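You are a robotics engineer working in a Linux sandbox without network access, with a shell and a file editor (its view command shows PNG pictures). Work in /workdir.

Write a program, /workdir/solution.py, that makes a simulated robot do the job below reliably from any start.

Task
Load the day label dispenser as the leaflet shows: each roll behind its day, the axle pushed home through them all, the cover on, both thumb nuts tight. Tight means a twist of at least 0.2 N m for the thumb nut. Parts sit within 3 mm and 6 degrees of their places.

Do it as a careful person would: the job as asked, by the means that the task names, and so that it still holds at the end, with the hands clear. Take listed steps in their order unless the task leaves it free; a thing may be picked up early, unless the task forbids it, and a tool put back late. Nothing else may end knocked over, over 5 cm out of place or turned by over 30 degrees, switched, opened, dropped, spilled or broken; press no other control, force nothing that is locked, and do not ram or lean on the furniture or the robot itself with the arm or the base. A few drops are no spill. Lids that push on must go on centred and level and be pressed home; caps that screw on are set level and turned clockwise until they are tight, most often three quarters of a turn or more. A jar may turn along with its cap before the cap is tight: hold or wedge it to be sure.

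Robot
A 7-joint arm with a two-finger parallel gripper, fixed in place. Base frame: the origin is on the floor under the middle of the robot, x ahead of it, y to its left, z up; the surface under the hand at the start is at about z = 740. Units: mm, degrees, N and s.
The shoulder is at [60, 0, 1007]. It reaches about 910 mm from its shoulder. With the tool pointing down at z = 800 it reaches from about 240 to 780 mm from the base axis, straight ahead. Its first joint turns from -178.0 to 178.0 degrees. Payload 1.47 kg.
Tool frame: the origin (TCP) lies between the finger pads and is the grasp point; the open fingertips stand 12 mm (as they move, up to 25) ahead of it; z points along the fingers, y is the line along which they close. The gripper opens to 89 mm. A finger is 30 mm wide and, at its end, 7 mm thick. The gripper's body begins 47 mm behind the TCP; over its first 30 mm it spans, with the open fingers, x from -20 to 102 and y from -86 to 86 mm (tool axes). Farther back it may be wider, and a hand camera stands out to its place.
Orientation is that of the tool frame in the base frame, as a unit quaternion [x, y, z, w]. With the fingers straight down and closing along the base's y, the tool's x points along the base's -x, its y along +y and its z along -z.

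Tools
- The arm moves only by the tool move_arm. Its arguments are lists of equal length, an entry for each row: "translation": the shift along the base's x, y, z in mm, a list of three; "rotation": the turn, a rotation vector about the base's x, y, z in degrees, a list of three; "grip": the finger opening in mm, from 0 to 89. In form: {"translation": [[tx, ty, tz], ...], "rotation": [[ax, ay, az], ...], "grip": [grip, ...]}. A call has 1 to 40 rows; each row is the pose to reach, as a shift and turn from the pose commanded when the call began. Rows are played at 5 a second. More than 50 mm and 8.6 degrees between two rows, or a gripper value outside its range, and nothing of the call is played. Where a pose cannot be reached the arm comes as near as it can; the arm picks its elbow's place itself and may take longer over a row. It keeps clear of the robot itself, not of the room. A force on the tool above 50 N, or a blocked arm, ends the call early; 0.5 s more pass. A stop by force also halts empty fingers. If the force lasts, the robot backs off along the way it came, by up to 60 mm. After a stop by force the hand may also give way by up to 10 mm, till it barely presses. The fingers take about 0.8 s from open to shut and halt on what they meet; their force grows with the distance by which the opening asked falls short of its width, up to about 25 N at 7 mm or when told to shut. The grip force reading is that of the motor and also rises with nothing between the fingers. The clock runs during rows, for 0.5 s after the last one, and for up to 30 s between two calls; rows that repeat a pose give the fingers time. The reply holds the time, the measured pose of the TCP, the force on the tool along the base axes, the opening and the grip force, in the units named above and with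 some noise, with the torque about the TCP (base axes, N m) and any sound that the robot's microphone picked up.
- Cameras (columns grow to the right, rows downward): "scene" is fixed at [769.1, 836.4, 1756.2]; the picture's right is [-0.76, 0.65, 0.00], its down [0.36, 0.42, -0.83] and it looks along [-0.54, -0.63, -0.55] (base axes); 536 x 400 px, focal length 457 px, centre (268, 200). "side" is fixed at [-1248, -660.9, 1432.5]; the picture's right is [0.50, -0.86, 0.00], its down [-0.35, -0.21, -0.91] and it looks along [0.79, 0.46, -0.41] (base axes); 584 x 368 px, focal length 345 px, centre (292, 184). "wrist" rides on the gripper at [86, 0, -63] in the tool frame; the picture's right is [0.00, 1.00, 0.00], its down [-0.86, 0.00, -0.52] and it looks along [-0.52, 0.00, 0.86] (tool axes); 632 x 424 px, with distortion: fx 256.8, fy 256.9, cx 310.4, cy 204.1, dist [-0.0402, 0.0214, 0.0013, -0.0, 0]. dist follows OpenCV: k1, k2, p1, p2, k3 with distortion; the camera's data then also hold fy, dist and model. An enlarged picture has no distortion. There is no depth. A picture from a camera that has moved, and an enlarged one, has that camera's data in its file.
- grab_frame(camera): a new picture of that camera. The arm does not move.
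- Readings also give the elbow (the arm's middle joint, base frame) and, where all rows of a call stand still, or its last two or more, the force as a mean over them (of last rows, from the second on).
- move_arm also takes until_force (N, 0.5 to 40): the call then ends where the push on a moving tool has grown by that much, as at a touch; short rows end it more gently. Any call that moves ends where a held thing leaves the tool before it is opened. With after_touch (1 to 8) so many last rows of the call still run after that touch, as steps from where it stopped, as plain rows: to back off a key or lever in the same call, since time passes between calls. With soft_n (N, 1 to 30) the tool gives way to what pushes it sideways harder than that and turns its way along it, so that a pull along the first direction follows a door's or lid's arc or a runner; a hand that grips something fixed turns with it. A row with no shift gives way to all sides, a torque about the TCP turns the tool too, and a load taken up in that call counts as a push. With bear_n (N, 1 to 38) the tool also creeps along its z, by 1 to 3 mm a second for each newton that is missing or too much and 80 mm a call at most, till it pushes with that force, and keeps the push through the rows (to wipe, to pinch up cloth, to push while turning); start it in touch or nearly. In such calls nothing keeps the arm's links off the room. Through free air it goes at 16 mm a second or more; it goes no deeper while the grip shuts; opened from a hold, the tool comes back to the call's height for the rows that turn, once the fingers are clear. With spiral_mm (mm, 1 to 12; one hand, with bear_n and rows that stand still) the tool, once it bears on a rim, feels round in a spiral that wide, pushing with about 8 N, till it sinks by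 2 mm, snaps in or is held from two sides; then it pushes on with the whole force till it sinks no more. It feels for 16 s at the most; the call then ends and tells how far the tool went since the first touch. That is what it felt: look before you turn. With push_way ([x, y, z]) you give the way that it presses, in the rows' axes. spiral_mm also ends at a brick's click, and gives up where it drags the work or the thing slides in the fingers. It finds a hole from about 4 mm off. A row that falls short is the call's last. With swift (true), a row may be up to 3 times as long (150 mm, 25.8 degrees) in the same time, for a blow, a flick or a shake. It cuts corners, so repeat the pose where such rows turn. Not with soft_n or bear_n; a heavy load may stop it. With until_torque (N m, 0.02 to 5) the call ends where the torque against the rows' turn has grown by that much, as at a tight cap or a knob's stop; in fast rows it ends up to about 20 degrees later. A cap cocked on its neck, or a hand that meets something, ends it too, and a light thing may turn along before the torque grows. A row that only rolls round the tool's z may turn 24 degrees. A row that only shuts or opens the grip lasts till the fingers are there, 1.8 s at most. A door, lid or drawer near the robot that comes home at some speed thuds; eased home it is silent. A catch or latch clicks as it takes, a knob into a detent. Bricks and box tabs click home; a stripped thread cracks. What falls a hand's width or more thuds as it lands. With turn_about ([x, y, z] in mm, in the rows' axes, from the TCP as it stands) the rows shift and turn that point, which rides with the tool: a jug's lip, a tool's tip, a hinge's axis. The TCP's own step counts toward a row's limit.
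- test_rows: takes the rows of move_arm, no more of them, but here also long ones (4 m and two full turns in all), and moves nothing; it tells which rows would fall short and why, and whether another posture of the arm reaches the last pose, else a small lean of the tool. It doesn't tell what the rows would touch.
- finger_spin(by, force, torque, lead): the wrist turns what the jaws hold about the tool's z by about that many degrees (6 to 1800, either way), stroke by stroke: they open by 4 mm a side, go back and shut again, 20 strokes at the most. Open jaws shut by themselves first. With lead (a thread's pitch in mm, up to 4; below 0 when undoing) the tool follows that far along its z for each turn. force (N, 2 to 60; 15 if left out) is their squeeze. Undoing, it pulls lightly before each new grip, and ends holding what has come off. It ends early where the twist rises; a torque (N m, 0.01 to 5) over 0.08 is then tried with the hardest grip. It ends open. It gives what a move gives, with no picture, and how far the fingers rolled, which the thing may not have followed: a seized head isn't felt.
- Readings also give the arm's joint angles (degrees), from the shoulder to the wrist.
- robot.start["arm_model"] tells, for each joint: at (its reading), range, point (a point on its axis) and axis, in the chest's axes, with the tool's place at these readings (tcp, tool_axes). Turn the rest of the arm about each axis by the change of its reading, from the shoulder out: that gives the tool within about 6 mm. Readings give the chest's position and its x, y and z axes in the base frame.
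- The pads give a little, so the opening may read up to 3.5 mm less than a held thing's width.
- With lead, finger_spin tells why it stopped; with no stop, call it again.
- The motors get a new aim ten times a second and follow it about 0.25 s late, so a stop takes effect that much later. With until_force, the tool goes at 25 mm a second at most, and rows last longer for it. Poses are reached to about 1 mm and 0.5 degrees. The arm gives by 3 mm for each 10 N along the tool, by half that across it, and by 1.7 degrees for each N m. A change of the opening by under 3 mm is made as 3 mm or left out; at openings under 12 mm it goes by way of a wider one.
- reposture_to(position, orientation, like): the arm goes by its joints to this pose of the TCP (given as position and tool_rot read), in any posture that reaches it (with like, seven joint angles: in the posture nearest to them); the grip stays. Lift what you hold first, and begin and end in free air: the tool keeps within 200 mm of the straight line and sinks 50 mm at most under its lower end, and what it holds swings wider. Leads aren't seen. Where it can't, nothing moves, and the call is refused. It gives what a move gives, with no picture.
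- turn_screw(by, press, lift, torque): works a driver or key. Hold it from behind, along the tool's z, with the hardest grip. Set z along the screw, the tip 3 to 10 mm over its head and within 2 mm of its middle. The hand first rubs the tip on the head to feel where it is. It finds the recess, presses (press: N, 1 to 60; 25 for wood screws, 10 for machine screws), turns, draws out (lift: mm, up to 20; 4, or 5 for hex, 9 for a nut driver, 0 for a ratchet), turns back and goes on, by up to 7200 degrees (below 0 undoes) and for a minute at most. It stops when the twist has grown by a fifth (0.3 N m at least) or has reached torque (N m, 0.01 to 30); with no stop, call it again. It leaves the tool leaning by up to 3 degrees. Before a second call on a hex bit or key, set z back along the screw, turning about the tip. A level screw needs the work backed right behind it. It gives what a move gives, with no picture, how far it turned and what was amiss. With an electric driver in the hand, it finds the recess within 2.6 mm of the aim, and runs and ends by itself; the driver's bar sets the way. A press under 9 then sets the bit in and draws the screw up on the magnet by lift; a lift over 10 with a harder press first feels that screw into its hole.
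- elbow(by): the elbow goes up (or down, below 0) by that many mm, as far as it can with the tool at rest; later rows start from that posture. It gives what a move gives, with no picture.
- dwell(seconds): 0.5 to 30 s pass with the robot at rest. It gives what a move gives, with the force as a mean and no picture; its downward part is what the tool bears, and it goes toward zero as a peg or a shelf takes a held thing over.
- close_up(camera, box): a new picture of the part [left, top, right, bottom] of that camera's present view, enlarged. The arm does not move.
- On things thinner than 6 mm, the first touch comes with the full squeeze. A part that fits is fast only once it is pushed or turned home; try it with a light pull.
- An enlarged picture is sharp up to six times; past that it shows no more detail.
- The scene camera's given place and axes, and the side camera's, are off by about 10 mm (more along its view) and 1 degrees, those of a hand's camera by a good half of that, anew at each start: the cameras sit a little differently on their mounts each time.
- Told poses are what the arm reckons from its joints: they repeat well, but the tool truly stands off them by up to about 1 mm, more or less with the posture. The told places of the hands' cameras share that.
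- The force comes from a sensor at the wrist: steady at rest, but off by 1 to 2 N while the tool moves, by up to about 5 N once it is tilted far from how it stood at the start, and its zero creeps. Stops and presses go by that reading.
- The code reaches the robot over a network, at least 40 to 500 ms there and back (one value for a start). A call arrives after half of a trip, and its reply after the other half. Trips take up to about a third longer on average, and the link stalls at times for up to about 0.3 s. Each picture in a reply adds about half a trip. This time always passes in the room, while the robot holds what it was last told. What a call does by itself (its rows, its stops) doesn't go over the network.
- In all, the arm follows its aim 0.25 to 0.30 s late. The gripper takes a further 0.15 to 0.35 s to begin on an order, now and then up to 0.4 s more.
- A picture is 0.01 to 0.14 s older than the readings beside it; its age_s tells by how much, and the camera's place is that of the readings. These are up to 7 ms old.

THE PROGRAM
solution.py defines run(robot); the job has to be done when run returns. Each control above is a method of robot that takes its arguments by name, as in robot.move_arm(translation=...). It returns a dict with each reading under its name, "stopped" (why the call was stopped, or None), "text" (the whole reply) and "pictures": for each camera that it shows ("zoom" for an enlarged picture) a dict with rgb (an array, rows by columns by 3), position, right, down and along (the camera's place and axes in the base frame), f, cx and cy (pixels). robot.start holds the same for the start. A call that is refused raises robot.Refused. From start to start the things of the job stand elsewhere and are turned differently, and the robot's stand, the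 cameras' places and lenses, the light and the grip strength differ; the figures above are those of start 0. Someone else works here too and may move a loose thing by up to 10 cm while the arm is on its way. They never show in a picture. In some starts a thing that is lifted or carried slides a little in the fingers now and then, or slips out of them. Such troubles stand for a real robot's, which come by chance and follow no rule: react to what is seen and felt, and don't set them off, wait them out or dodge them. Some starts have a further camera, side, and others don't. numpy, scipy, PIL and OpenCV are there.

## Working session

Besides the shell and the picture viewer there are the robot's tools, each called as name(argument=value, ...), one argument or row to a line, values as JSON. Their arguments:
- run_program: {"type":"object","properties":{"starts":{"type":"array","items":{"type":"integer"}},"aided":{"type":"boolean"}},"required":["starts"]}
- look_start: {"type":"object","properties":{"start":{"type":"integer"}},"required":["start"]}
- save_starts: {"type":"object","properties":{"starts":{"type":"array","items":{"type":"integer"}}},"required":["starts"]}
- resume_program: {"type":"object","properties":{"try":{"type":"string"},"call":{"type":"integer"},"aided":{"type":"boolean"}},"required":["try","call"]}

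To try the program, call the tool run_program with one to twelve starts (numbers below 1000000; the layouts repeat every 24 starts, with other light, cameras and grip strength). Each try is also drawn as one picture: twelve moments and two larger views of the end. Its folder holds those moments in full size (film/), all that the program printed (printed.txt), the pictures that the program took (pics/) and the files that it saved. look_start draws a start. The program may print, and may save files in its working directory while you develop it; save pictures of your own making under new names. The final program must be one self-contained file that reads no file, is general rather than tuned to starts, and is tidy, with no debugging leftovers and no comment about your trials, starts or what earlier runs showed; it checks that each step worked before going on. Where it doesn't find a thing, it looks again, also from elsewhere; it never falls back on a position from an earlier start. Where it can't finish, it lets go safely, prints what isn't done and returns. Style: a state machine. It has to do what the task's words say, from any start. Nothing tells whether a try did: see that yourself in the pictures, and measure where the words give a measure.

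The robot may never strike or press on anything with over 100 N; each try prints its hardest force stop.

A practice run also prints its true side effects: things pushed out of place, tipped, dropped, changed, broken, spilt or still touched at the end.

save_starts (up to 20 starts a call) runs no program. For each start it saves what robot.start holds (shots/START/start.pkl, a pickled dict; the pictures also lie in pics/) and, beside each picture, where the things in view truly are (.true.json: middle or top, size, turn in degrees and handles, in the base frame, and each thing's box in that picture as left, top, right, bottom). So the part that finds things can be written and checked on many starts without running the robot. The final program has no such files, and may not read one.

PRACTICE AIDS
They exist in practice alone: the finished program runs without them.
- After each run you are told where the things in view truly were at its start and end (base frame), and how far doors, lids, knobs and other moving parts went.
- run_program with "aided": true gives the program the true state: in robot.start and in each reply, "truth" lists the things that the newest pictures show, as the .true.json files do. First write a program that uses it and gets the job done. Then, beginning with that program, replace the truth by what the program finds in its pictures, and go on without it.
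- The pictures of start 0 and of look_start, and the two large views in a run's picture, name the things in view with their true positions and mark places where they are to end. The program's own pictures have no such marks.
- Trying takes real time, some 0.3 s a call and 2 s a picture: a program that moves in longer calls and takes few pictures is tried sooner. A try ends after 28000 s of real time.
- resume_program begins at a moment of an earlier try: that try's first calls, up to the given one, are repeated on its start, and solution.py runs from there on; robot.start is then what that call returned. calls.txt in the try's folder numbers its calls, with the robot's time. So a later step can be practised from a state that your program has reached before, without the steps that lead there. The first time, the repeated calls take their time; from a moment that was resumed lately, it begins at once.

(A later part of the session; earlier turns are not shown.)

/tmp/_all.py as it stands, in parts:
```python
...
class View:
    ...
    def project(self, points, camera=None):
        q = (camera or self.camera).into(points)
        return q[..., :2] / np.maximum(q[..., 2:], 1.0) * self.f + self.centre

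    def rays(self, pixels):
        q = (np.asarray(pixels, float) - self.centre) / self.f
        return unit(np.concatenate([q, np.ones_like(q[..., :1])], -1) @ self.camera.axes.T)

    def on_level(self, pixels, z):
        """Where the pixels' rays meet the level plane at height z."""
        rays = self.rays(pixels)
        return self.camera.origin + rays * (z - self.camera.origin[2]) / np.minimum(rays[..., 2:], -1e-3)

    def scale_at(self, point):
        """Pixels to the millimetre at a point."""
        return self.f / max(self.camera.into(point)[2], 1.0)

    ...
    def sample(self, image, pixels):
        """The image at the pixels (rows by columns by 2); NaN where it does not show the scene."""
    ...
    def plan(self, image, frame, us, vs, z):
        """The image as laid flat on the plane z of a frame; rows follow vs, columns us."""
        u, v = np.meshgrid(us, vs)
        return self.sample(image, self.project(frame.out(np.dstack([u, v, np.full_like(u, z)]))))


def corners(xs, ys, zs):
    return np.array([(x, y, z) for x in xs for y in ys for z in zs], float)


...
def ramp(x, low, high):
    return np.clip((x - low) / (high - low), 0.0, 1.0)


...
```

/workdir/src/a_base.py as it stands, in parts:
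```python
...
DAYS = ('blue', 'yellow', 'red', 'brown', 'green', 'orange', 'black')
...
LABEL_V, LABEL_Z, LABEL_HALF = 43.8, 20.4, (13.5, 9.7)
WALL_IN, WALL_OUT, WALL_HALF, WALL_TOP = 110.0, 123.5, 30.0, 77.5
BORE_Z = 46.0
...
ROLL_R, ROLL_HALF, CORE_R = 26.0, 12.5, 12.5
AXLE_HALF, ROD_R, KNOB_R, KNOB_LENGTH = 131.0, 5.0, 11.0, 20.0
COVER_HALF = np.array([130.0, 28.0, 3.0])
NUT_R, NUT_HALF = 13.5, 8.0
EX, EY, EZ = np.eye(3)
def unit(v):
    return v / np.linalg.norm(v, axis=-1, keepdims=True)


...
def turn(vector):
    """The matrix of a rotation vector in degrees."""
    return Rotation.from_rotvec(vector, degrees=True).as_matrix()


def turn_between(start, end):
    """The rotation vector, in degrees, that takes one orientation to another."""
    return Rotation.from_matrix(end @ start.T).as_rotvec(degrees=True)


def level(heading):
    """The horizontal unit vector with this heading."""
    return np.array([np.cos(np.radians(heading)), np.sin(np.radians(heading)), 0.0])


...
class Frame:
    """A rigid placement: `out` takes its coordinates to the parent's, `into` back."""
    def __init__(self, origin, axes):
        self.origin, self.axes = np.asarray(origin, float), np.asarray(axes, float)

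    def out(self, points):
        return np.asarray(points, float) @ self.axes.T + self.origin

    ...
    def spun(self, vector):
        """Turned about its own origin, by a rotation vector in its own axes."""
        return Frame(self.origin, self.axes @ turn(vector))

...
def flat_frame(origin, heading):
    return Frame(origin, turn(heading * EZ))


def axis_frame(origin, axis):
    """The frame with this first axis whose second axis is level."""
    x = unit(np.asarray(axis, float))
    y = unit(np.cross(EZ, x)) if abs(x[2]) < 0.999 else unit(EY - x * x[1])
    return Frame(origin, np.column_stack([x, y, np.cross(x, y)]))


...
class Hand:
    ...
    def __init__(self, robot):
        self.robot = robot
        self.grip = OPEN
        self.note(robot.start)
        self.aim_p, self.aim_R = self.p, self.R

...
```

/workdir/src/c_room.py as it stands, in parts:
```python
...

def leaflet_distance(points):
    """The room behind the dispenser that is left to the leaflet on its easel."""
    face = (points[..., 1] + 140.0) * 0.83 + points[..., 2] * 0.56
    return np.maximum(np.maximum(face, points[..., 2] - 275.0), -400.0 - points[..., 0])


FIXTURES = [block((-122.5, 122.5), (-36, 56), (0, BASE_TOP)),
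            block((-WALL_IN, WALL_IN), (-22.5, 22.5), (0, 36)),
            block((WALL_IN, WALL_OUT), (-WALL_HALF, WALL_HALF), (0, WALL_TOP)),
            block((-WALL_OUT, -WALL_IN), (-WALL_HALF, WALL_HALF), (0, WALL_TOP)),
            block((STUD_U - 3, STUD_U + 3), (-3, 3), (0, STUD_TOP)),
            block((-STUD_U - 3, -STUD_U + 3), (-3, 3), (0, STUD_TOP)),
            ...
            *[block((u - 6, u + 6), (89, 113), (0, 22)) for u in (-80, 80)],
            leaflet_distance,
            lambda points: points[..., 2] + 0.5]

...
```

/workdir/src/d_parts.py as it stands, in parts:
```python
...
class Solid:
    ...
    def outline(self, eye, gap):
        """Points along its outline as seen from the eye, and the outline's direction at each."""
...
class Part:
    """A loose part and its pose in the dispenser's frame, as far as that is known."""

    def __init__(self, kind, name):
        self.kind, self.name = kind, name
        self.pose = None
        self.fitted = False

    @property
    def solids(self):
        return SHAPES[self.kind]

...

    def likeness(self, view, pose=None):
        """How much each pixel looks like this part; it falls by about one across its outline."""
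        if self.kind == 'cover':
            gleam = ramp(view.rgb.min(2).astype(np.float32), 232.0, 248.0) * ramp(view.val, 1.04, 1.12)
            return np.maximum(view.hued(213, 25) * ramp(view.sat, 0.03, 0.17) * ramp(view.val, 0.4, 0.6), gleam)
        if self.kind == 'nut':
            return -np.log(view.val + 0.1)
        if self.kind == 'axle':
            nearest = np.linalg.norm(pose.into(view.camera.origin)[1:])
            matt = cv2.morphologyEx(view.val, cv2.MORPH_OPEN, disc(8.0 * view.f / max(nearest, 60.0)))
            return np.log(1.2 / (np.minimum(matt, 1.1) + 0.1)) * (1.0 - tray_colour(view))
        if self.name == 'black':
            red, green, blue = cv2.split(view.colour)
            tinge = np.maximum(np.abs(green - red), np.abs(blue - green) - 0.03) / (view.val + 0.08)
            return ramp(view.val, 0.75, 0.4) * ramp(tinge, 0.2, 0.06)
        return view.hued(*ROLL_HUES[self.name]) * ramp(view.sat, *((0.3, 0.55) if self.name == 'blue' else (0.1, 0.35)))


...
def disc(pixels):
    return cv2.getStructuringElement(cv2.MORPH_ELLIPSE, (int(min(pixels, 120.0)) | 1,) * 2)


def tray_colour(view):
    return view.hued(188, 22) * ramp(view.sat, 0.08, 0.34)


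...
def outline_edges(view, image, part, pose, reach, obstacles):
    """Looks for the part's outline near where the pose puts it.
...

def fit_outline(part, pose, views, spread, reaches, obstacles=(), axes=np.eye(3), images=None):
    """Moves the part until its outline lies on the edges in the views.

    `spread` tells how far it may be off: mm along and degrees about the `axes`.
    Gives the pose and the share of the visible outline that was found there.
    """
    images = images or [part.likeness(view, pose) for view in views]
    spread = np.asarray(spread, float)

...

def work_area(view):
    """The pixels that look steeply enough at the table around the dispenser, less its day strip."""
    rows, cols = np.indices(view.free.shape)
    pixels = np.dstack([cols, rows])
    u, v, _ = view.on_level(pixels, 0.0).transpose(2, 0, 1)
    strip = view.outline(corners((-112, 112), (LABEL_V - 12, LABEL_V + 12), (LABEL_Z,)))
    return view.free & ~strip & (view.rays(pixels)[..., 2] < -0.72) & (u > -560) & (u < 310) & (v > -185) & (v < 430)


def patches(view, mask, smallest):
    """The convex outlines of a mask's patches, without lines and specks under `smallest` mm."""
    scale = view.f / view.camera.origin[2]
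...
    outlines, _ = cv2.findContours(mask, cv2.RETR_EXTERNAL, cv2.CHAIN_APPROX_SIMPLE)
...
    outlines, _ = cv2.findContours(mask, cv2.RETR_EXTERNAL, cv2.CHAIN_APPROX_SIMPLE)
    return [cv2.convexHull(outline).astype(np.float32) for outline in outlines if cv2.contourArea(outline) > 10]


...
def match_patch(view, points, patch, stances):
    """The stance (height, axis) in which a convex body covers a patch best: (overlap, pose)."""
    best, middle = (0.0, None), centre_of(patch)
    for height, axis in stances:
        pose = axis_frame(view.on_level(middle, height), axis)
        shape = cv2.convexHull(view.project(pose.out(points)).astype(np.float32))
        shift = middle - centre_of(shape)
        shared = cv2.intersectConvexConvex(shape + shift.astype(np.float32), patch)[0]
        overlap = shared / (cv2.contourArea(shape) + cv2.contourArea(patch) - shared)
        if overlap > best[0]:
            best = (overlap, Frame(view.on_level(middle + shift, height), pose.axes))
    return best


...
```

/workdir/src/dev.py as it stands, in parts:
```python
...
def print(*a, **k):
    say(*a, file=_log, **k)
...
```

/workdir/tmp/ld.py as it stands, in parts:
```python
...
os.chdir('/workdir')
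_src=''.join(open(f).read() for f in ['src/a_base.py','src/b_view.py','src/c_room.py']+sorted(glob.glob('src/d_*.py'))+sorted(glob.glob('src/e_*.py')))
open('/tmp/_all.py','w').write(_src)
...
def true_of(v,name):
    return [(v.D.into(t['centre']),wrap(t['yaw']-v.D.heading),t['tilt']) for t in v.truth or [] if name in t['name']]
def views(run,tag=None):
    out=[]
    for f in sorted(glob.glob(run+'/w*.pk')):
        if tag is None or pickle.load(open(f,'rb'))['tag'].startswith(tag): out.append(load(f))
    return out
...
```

View /workdir/tmp/a.png

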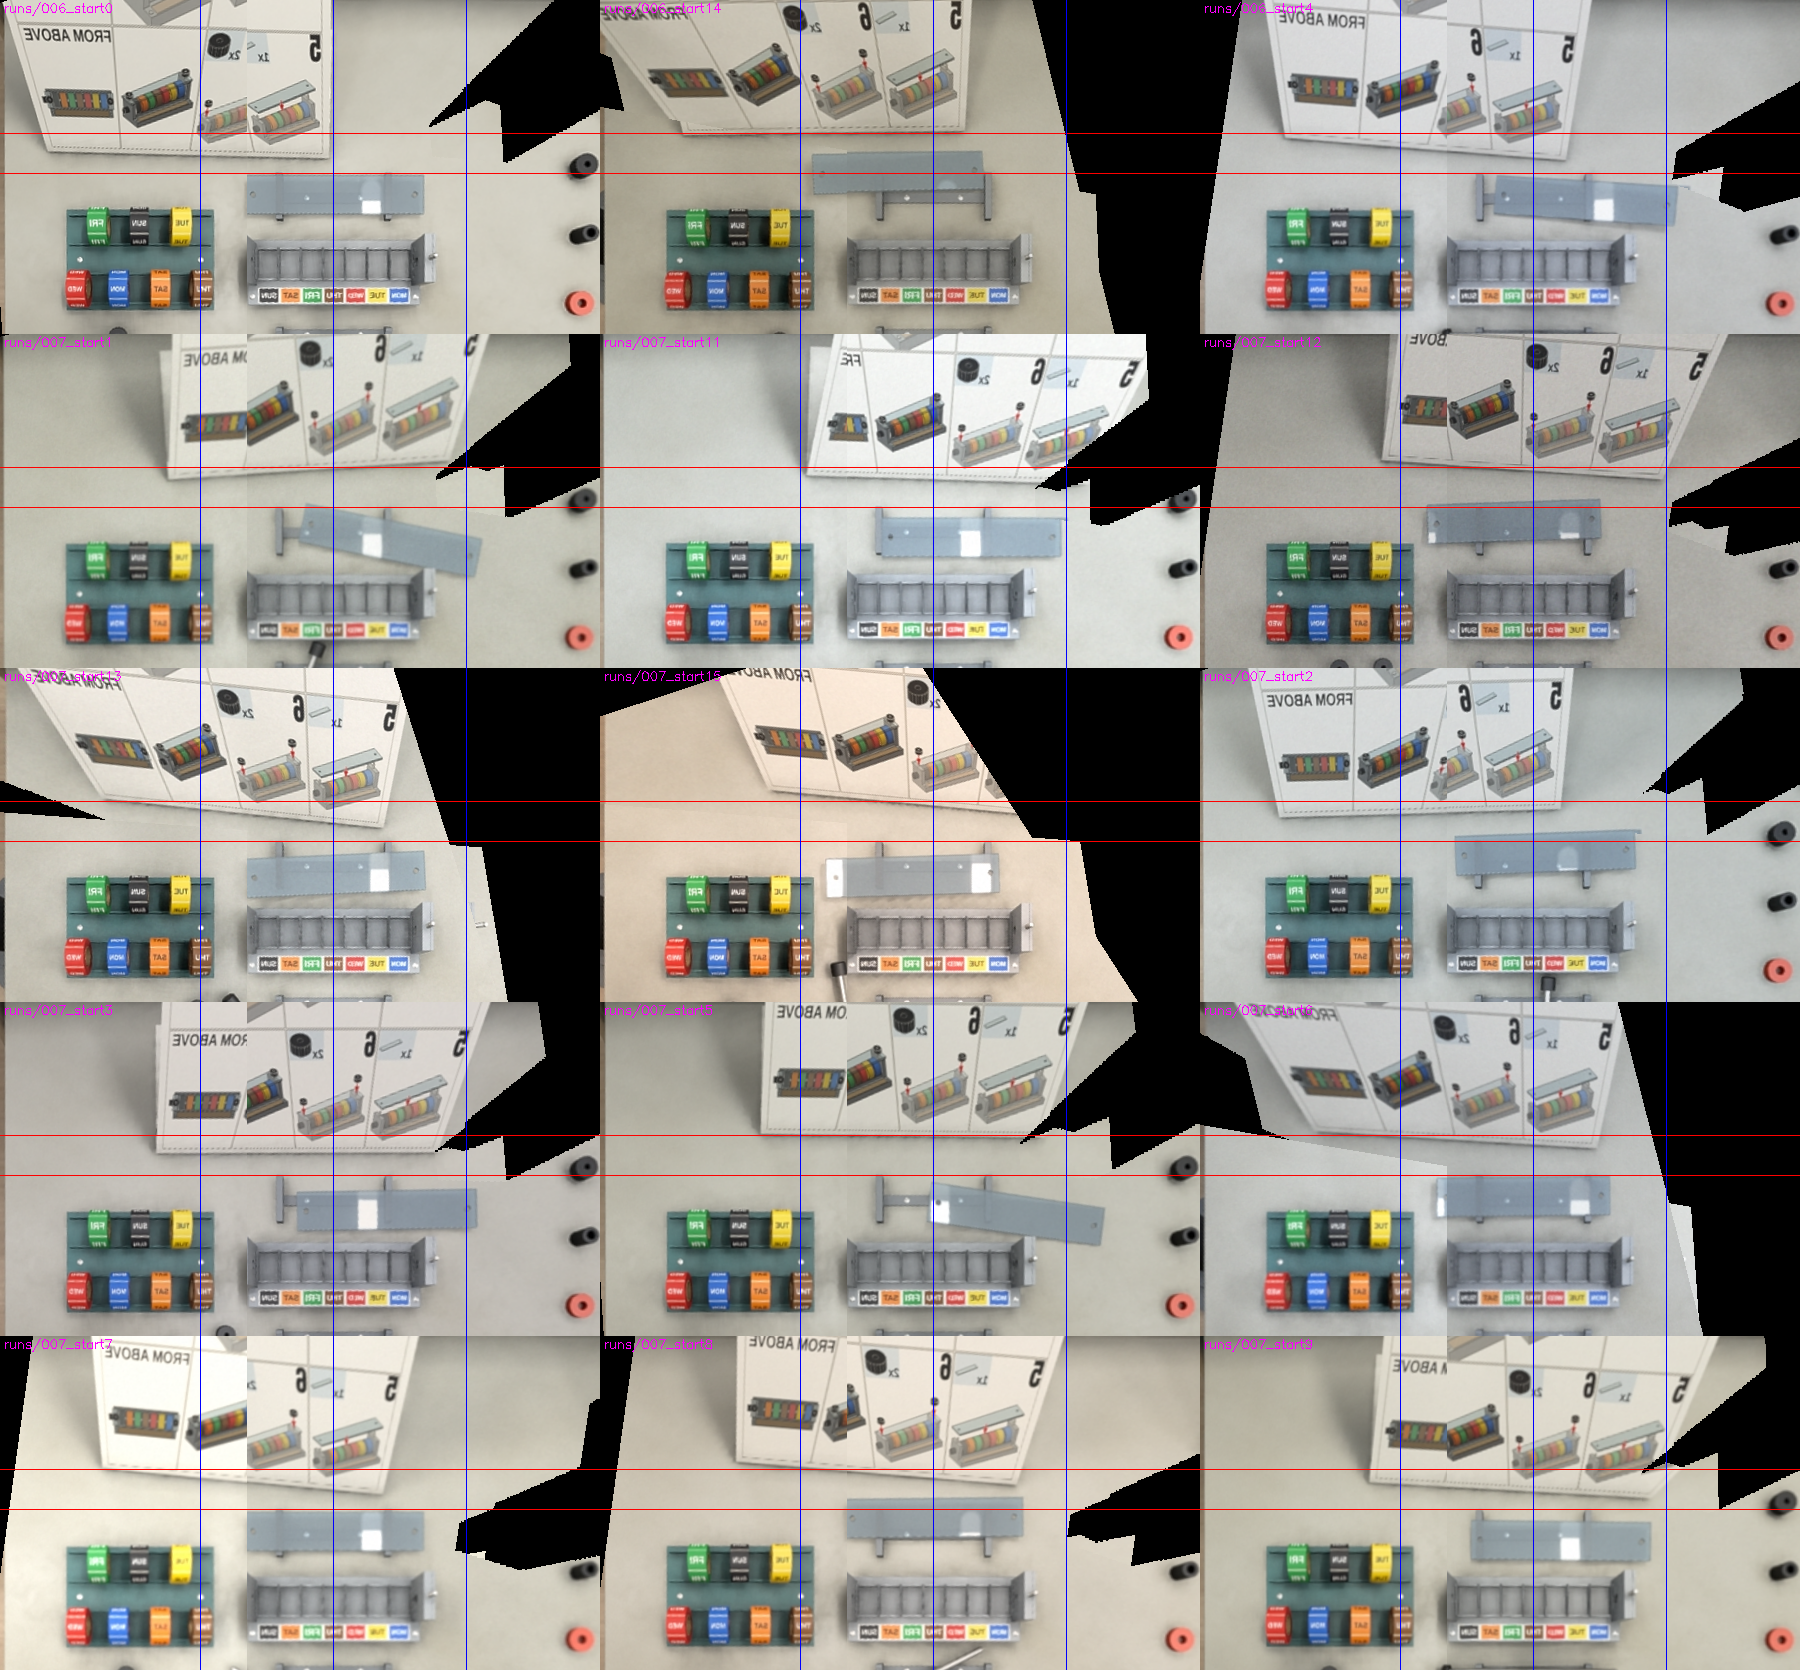

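```bash
cd /workdir && python3 - <<'E'
s=open('src/c_room.py').read()
old=s[s.index("def leaflet_distance"):s.index("FIXTURES =")]
s=s.replace(old,'''def easel(foot):
    """The room behind the dispenser that is left to the leaflet, which leans back from v = foot."""
    def distance(points):
        u, v, z = np.moveaxis(points, -1, 0)
        return np.max([(v - foot) * 0.83 + z * 0.56, z - 275.0, -470.0 - u], axis=0)
    return distance


''').replace("            leaflet_distance,\n","")
open('src/c_room.py','w').write(s)

s=open('src/d_parts.py').read()
s=s.replace('''    def __init__(self, kind, name):
        self.kind, self.name = kind, name
        self.pose = None
        self.fitted = False
''','''    def __init__(self, kind, name, seat=None):
        self.kind, self.name, self.seat = kind, name, seat
        self.pose = None
        self.done = False
        self.setbacks = 0

    def __str__(self):
        return self.kind if self.name == self.kind else '%s %s' % (self.name, self.kind)
''')
s=s.replace('''    def likeness(self, view, pose=None):''','''    def around(self, pose, margin):
        """The corners of a box around the part at this pose."""
        return pose.out(corners(*zip(self.points.min(0) - margin, self.points.max(0) + margin)))

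    def turn_onto(self, pose, goal):
        """The least turn, as a rotation vector, that makes the part at `pose` lie as at `goal`."""
        if self.kind == 'cover':
            return min((turn_between(pose.axes, goal.spun(angle * EZ).axes) for angle in (0, 180)), key=np.linalg.norm)
        axis, aim = pose.axes[:, 0], goal.axes[:, 0]
        aim = -aim if self.kind != 'axle' and axis @ aim < 0 else aim
        across = np.cross(axis, aim)
        size = np.linalg.norm(across)
        return across / max(size, 1e-9) * np.degrees(np.arctan2(size, axis @ aim))

    def lies_at(self, pose, goal, distance=3.0, angle=6.0):
        return (np.linalg.norm(pose.origin - goal.origin) < distance
                and np.linalg.norm(self.turn_onto(pose, goal)) < angle)

    def likeness(self, view, pose=None):''')
old=s[s.index("def fit_outline"):s.index("def work_area")]
new='''def fit_outline(part, pose, views, spread, reaches, obstacles=(), axes=np.eye(3), pivot=None):
    """Moves the part until its outline lies on the edges in the views.

    `spread` tells how far it may be off: mm along and degrees about the `axes`.
    Gives the pose and the share of the visible outline that was found there;
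    the axle is judged by its knob, where that shows.
    """
    images = [part.likeness(view, pose) for view in views]
    spread = np.asarray(spread, float)
    pivot = pose.origin if pivot is None else pivot

    def placed(x):
        spin = turn(axes @ x[3:])
        return Frame(pivot + axes @ x[:3] + spin @ (pose.origin - pivot), spin @ pose.axes)

    def gaps(x):
        at = placed(x)
        return np.concatenate([((view.project(at.out(points)) - pixels) * normals).sum(1)
                               for view, (points, normals, pixels, _) in zip(views, edges)])

    x = np.zeros(6)
    for reach in reaches:
        edges = [outline_edges(view, image, part, placed(x), reach, obstacles) for view, image in zip(views, images)]
        fall = np.concatenate([edge[3] for edge in edges])
        if len(fall) < 12:
            return pose, 0.0
        slack = 0.1 + 0.2 * reach
        weight = ramp(fall, 0.03, 0.3)
        for _ in range(3):
            root = np.sqrt(weight / (1.0 + (gaps(x) / slack) ** 2)) / max(slack, 0.5)
            x = least_squares(lambda x: np.append(root * gaps(x), x / spread), x, max_nfev=3).x
    near = max(0.6, 1.0 / min(view.scale_at(pivot) for view in views))
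    found = (fall > 0.08) & (np.abs(gaps(x)) < near)
    knob = np.concatenate([edge[0][:, 0] for edge in edges]) < KNOB_LENGTH - AXLE_HALF + 0.01
    return placed(x), float(np.mean(found[knob] if part.kind == 'axle' and knob.sum() > 10 else found))


'''
s=s.replace(old,new)
i=s.index("def work_area")
open('src/d_parts.py','w').write(s[:i].rstrip()+'\n')
E
cat > src/d_spot.py <<'E'


def work_area(view):
    """The pixels that look steeply enough at the table around the dispenser, less its day strip."""
    rows, cols = np.indices(view.free.shape)
    pixels = np.dstack([cols, rows])
    u, v, _ = view.on_level(pixels, 0.0).transpose(2, 0, 1)
    strip = view.outline(corners((-112, 112), (LABEL_V - 12, LABEL_V + 12), (LABEL_Z,)))
    return view.free & ~strip & (view.rays(pixels)[..., 2] < -0.6) & (u > -560) & (u < 325) & (v > -200) & (v < 430)


def patches(view, mask, smallest):
    """The convex outlines of a mask's patches, without lines and specks under `smallest` mm."""
    scale = view.f / view.camera.origin[2]
    mask = cv2.morphologyEx(mask.astype(np.uint8), cv2.MORPH_CLOSE, disc(5.0 * scale))
    outlines, _ = cv2.findContours(mask, cv2.RETR_EXTERNAL, cv2.CHAIN_APPROX_SIMPLE)
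    mask = cv2.morphologyEx(cv2.drawContours(mask, outlines, -1, 1, -1), cv2.MORPH_OPEN, disc(smallest * scale))
    outlines, _ = cv2.findContours(mask, cv2.RETR_EXTERNAL, cv2.CHAIN_APPROX_SIMPLE)
    return [cv2.convexHull(outline).astype(np.float32) for outline in outlines if cv2.contourArea(outline) > 10]


def dark_patches(view, area):
    return patches(view, area & (view.val < 0.56) & (tray_colour(view) < 0.25), 13.0)


def centre_of(outline):
    m = cv2.moments(outline)
    return np.array([m['m10'], m['m01']]) / m['m00']


def match_patch(view, points, patch, stances):
    """The stance (height, axis) in which a convex body covers a patch best: (overlap, pose)."""
    best, middle = (0.0, None), centre_of(patch)
    for height, axis in stances:
        pose = axis_frame(view.on_level(middle, height), axis)
        shape = cv2.convexHull(view.project(pose.out(points)).astype(np.float32))
        shift = middle - centre_of(shape)
        shared = cv2.intersectConvexConvex(shape + shift.astype(np.float32), patch)[0]
        overlap = shared / (cv2.contourArea(shape) + cv2.contourArea(patch) - shared)
        if overlap > best[0]:
            best = (overlap, Frame(view.on_level(middle + shift, height), pose.axes))
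    return best


def lying(*heights):
    return [(height, EZ) for height in heights]


def on_edge(*heights):
    return [(height, level(heading)) for height in heights for heading in range(-80, 91, 10)]


def spot_roll(view, area, part):
    found = []
    for patch in patches(view, area & (part.likeness(view) > 0.4), 10.0):
        if part.name in ('brown', 'orange'):
            inside = cv2.fillConvexPoly(np.zeros(area.shape, np.uint8), patch.astype(np.int32), 1).astype(bool)
            if (np.percentile(view.val[inside & (view.sat > 0.1)], 70) > 0.88) != (part.name == 'orange'):
                continue
        found += [match_patch(view, part.points, patch, stances)
                  for stances in (on_edge(28.0, BORE_Z), lying(ROLL_HALF, 26.0, 48.0))]
    return [match for match in found if match[0] > 0.65]


def spot_nut(view, area, part):
    found = []
    for patch in dark_patches(view, area):
        upright = match_patch(view, part.points, patch, lying(NUT_HALF, 22.0, 92.0))
        overlap, pose = match_patch(view, part.points, patch, on_edge(NUT_R))
        found += [upright, (overlap - 0.08, pose)]
    return [match for match in found if match[0] > 0.6]


def spot_axle(view, area, part):
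    """Looks for a knob from which a dark-flanked rod leads away."""
    found = []
    knob = part.solids[0]
    shade = np.log(view.val + 0.1)
    headings = np.radians(np.arange(0.0, 360.0, 0.5))[:, None]
    along = np.arange(16.0, 240.0, 4.0)

    def lane(start, side):
        x, y = along * np.cos(headings) - side * np.sin(headings), along * np.sin(headings) + side * np.cos(headings)
        return view.sample(shade, view.project(start + np.dstack([x, y, np.broadcast_to(-AXLE_DIP * along, x.shape)])))

    for patch in dark_patches(view, area):
        overlap, pose = match_patch(view, knob.points - knob.middle, patch, on_edge(KNOB_R + 2.0))
        if overlap < 0.5:
            continue
        evidence = np.minimum(*[lane(pose.origin, s * 12.0) - np.minimum(lane(pose.origin, s * 3.0), lane(pose.origin, s * 5.5))
                                for s in (-1, 1)])
        seen = np.isfinite(evidence).mean(1) > 0.55
        score = np.where(seen, np.mean(np.nan_to_num(np.clip(evidence / 0.12, -1, 1), nan=0.4), axis=1), 0.0)
        score = np.convolve(np.tile(score, 3), np.ones(3) / 3, 'same')[len(score):-len(score)]
        axis = unit(level(np.degrees(headings[score.argmax(), 0])) - AXLE_DIP * EZ)
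        found.append((score.max(), axis_frame(pose.origin - knob.middle[0] * axis, axis)))
    return [match for match in found if match[0] > 0.3]


def spot_cover(view, area, part):
    """Looks for a bluish rectangle."""
    image = part.likeness(view) * ramp(view.sat, 0.45, 0.3)
    image[view.outline(corners((-WALL_OUT, WALL_OUT), (-30, 30), (0, 60)))] = 0.0
    image[~area] = 0.0
    res, steps = 2.0, np.arange(-400.0, 401.0, 2.0)
    inner = (2 * COVER_HALF[:2] / res).astype(int) | 1
    best = (0.0, None)
    for heading in np.arange(-90.0, 90.0, 2.0):
        frame = flat_frame(view.camera.origin * [1, 1, 0], heading)
        flat = np.nan_to_num(view.plan(image, frame, steps, steps, 16.0))
        sums = [cv2.boxFilter(flat, -1, tuple(map(int, size)), normalize=False) for size in (inner, inner + 8)]
        score = (2 * sums[0] - sums[1]) / inner.prod()
        row, col = np.unravel_index(score.argmax(), score.shape)
        if score[row, col] > best[0]:
            best = (score[row, col], Frame(frame.out([steps[col], steps[row], 15.0]), frame.axes))
    return [best] if best[0] > 0.45 else []


def spot(view, part):
    """Where in an overview the part might be, the likeliest pose first."""
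    finder = {'roll': spot_roll, 'axle': spot_axle, 'cover': spot_cover, 'nut': spot_nut}[part.kind]
    return [pose for _, pose in sorted(finder(view, work_area(view), part), key=lambda match: -match[0])]
E
sed -i 's/^AXLE_HALF, ROD_R, KNOB_R, KNOB_LENGTH = .*/&\nAXLE_DIP = 0.023             # the slope of the axle as it lies on its knob and its tip/' src/a_base.py
cat > tmp/t_spot.py <<'E'
exec(open('tmp/ld.py').read())
# coarse spot on the full survey view, fit on the zoomed survey view
for r in sorted(glob.glob('runs/00[67]_*')):
    V=views(r,'survey')
    for v,z in ((V[0],V[1]),(V[2],V[3])):
        t0=time.time(); s=r[5:]+' '
        for kind,name,key in [('roll',n,n+' label') for n in DAYS]+[('axle','axle','axle'),('cover','cover','cover'),('nut','nut','thumb')]:
            part=Part(kind,name); T=true_of(v,key); s+=' | '+name[:3]
            for g in spot(v,part)[:4]:
                px=z.project(part.around(g,0)); inz=(px.min()>0 and (px.max(0)<[632,424]).all())
                p,q=fit_outline(part,g,[z if inz else v],(8,8,3,3,3,6) if kind!='axle' else (8,8,2,.1,.5,2),(8,4,2,1.5),FIXTURES[:-1],pivot=g.out([-121,0,0]) if kind=='axle' else None)
                e=min([np.linalg.norm(p.origin-t[0]) for t in T]+[999])
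                s+=' %s%.0f:%.0f%s'%('' if inz else '~',q*100,e,'f' if kind in('roll','nut') and abs(p.axes[2,0])>.7 else '')
        print(s,'%.1fs'%(time.time()-t0))
E
python3 tmp/t_spot.py
```

```text
006_start0  | blu 76:10 25:17f | yel 91:9 14:19f | red 99:4 26:16f | bro 91:8 33:20f | gre 96:5 18:19f | ora 87:11 16:14f | bla 78:3 27:91f ~45:167 95:93 | axl ~87:2 ~5:346 | cov ~93:8 | nut 100:5f 100:3f 57:6 ~0:220f 3.4s
006_start0  | blu | yel | red | bro ~23:5 | gre | ora | bla | axl 100:3 | cov 95:5 | nut ~83:2f ~69:6 ~0:234f 47:58 2.4s
006_start14  | blu 79:3 41:20f | yel 85:10 18:19f | red 98:4 29:16f | bro 74:7 | gre 93:3 16:18f | ora 62:19 10:14f | bla 93:119 75:4 42:170 27:120f | axl ~62:9 ~40:196 | cov ~26:9 | nut 100:7f 100:5f 40:7 40:7 2.6s
006_start14  | blu ~50:5 ~42:20f | yel ~34:2 | red ~56:20f ~60:4 | bro | gre | ora | bla | axl 85:2 ~65:193 | cov 99:4 | nut ~62:5f ~66:5f ~55:9 ~59:8 2.0s
006_start4  | blu 75:3 25:20f | yel 90:11 11:18f | red 99:1 26:16f | bro 85:11 | gre 94:6 12:18f | ora 89:7 21:13f | bla 68:5 30:166 ~32:388f ~41:390 | axl ~70:9 ~67:114 | cov ~6:135 | nut 100:4f ~78:7 ~59:3f 55:96 2.6s
006_start4  | blu | yel | red | bro | gre | ora | bla | axl 96:11 | cov 95:2 | nut 100:2f ~71:1f ~69:4 48:6 1.8s
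007_start1  | blu 74:13 26:18f | yel 88:10 10:18f | red 98:2 25:17f | bro 81:10 | gre 93:5 13:18f | ora 89:8 19:14f | bla 74:10 ~57:167 ~16:381f ~37:393 | axl ~20:7 66:195 ~7:339 | cov ~66:58 | nut 98:1f ~52:223 40:8 100:6f 2.9s
007_start1  | blu | yel | red | bro ~21:4 | gre | ora | bla 14:301 | axl ~70:2 | cov ~92:4 | nut ~75:3f ~48:6 34:249f 1.9s
007_start11  | blu 74:11 12:16f | yel 87:10 14:18f | red 100:2 30:15f | bro 87:10 | gre 91:5 10:18f | ora 94:7 17:15f | bla 74:9 ~25:386f ~47:168 ~37:389 | axl ~74:2 46:218 | cov ~72:64 | nut 100:4f 98:3f 36:6 43:7 3.0s
007_start11  | blu | yel | red | bro ~28:5 | gre | ora | bla | axl ~60:2 | cov ~96:3 | nut ~100:1f ~74:6 71:126 31:127f 2.0s
007_start12  | blu 84:13 35:18f | yel 91:11 28:18f | red 98:2 29:15f | bro 87:9 28:18f | gre 93:5 14:18f | ora 93:8 17:14f | bla 76:3 31:163 ~21:386f ~43:386 | axl ~79:2 ~36:105 | cov | nut 100:6f 98:6f 41:7 67:108 2.5s
007_start12  | blu | yel | red | bro ~46:7 ~45:17f | gre | ora | bla | axl ~69:107 | cov ~94:4 | nut ~72:3f ~78:5 1.7s
007_start13  | blu 82:2 37:18f | yel 88:9 23:18f | red 98:2 29:13f | bro 80:7 ~5:440 ~8:460f 27:19f | gre 94:4 14:18f | ora 80:17 16:15f | bla 97:120 79:4 ~39:395 ~30:394f | axl ~81:2 6:65 ~43:91 | cov ~97:10 | nut 98:5f 100:4f 48:6 19:52f 2.7s
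007_start13  | blu ~58:5 ~51:16f | yel ~52:5 ~66:20f | red ~58:20f ~64:2 | bro ~15:361 ~14:399f | gre | ora | bla | axl 66:2 ~71:91 | cov 99:3 | nut ~86:2f ~76:5 ~66:2f ~57:7 2.3s
007_start15  | blu 78:3 32:20f | yel 81:12 28:18f | red 97:3 26:10f | bro 80:7 ~3:431 36:17f | gre 92:4 17:19f | ora 76:19 16:16f | bla 84:3 ~35:398f ~26:394 29:17f | axl ~57:225 60:153 | cov ~96:6 | nut 100:5f 100:3f 50:7 36:6 2.8s
007_start15  | blu | yel 92:10 45:20f | red | bro 32:19f 18:17 | gre ~41:7 | ora | bla ~41:9 | axl ~47:178 33:119 | cov 98:4 | nut ~71:2f ~72:5 ~64:2f ~53:7 2.4s
007_start2  | blu 76:11 23:17f | yel 93:9 16:19f | red 100:2 23:14f | bro 88:9 | gre 95:7 15:19f | ora 93:8 20:15f | bla 69:5 ~32:378f ~27:382 | axl ~43:187 52:279 | cov ~53:74 | nut 100:1f 100:3f 52:6 ~40:213f 2.6s
007_start2  | blu | yel ~48:4 | red | bro ~44:8 ~41:18f | gre | ora | bla | axl 81:2 | cov 99:4 | nut 52:213f ~93:3f ~83:6 70:216 1.9s
007_start3  | blu 72:12 18:16f | yel 93:10 14:17f | red 100:1 25:12f | bro 86:9 33:18f | gre 93:6 20:18f | ora 90:8 22:14f | bla 65:2 ~38:169 ~18:390f ~37:390 | axl ~79:2 ~51:86 | cov ~88:5 | nut 100:6f 33:7 100:4f 43:7 3.0s
007_start3  | blu | yel ~47:4 ~63:18f | red | bro ~49:3 ~45:17f | gre | ora | bla ~84:131 ~27:119f | axl ~62:3 51:92 | cov ~87:2 | nut 100:3f 40:8 ~60:75 ~29:76f 2.3s
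007_start5  | blu 85:12 36:17f | yel 87:10 14:18f | red 100:3 29:16f | bro 86:9 | gre 96:5 19:18f | ora 91:8 22:15f | bla 73:6 ~35:168 ~14:396f ~42:387 | axl 65:321 46:358 | cov ~86:1 | nut 100:1f 100:5f 60:6 43:7 2.6s
007_start5  | blu | yel | red | bro ~24:7 | gre | ora | bla | axl ~68:1 | cov ~87:1 | nut 17:249f 24:247 1.6s
007_start6  | blu 82:13 51:19f | yel 91:9 24:18f | red 100:1 33:12f | bro 81:10 | gre 90:4 10:17f | ora 71:18 13:13f | bla 77:7 ~34:402f ~33:393 24:96f | axl ~57:5 | cov ~90:6 | nut 100:5f 100:2f 62:7 38:7 2.5s
007_start6  | blu ~57:6 ~38:2f | yel | red ~57:22f ~63:0 | bro | gre | ora | bla 26:211 ~28:245 21:203f 58:406 | axl ~44:235 ~68:4 | cov 94:3 | nut ~64:2f ~57:2f ~60:2 ~50:5 2.7s
007_start7  | blu 75:13 35:18f | yel 90:11 16:19f | red 99:2 25:14f | bro 79:11 | gre 85:5 20:19f | ora 89:8 16:16f | bla ~31:381f ~21:384 77:9 | axl ~60:8 48:285 | cov | nut 100:5f 98:1f 45:7 36:6 2.6s
007_start7  | blu | yel | red | bro ~25:4 ~45:22f | gre | ora | bla 22:208f 22:210 52:406 | axl 60:1 | cov 96:3 | nut 45:245f ~67:2f ~60:5 50:247 2.1s
007_start8  | blu 75:13 36:19f | yel 93:12 17:17f | red 98:1 28:16f | bro 76:8 | gre 91:4 14:17f | ora 94:9 24:18f | bla 76:7 45:166 ~28:390f ~24:390 | axl ~57:4 50:208 | cov | nut 100:3f 48:7 98:5f 38:7 2.7s
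007_start8  | blu | yel | red | bro ~22:4 ~52:19f | gre | ora | bla | axl 60:2 | cov 79:3 | nut ~71:3f ~57:8 1.8s
007_start9  | blu 73:12 18:17f | yel 87:10 15:17f | red 95:1 29:18f | bro 85:9 | gre 91:5 16:18f | ora 91:7 20:15f | bla 73:1 ~32:405f ~32:398 ~50:167 | axl ~47:9 41:278 | cov ~93:12 | nut 100:4f 98:4f ~19:248f 33:6 2.8s
007_start9  | blu | yel | red | bro ~45:5 ~48:17f | gre | ora | bla | axl 81:10 | cov ~94:2 | nut ~95:3f ~54:6 53:101 1.9s
```

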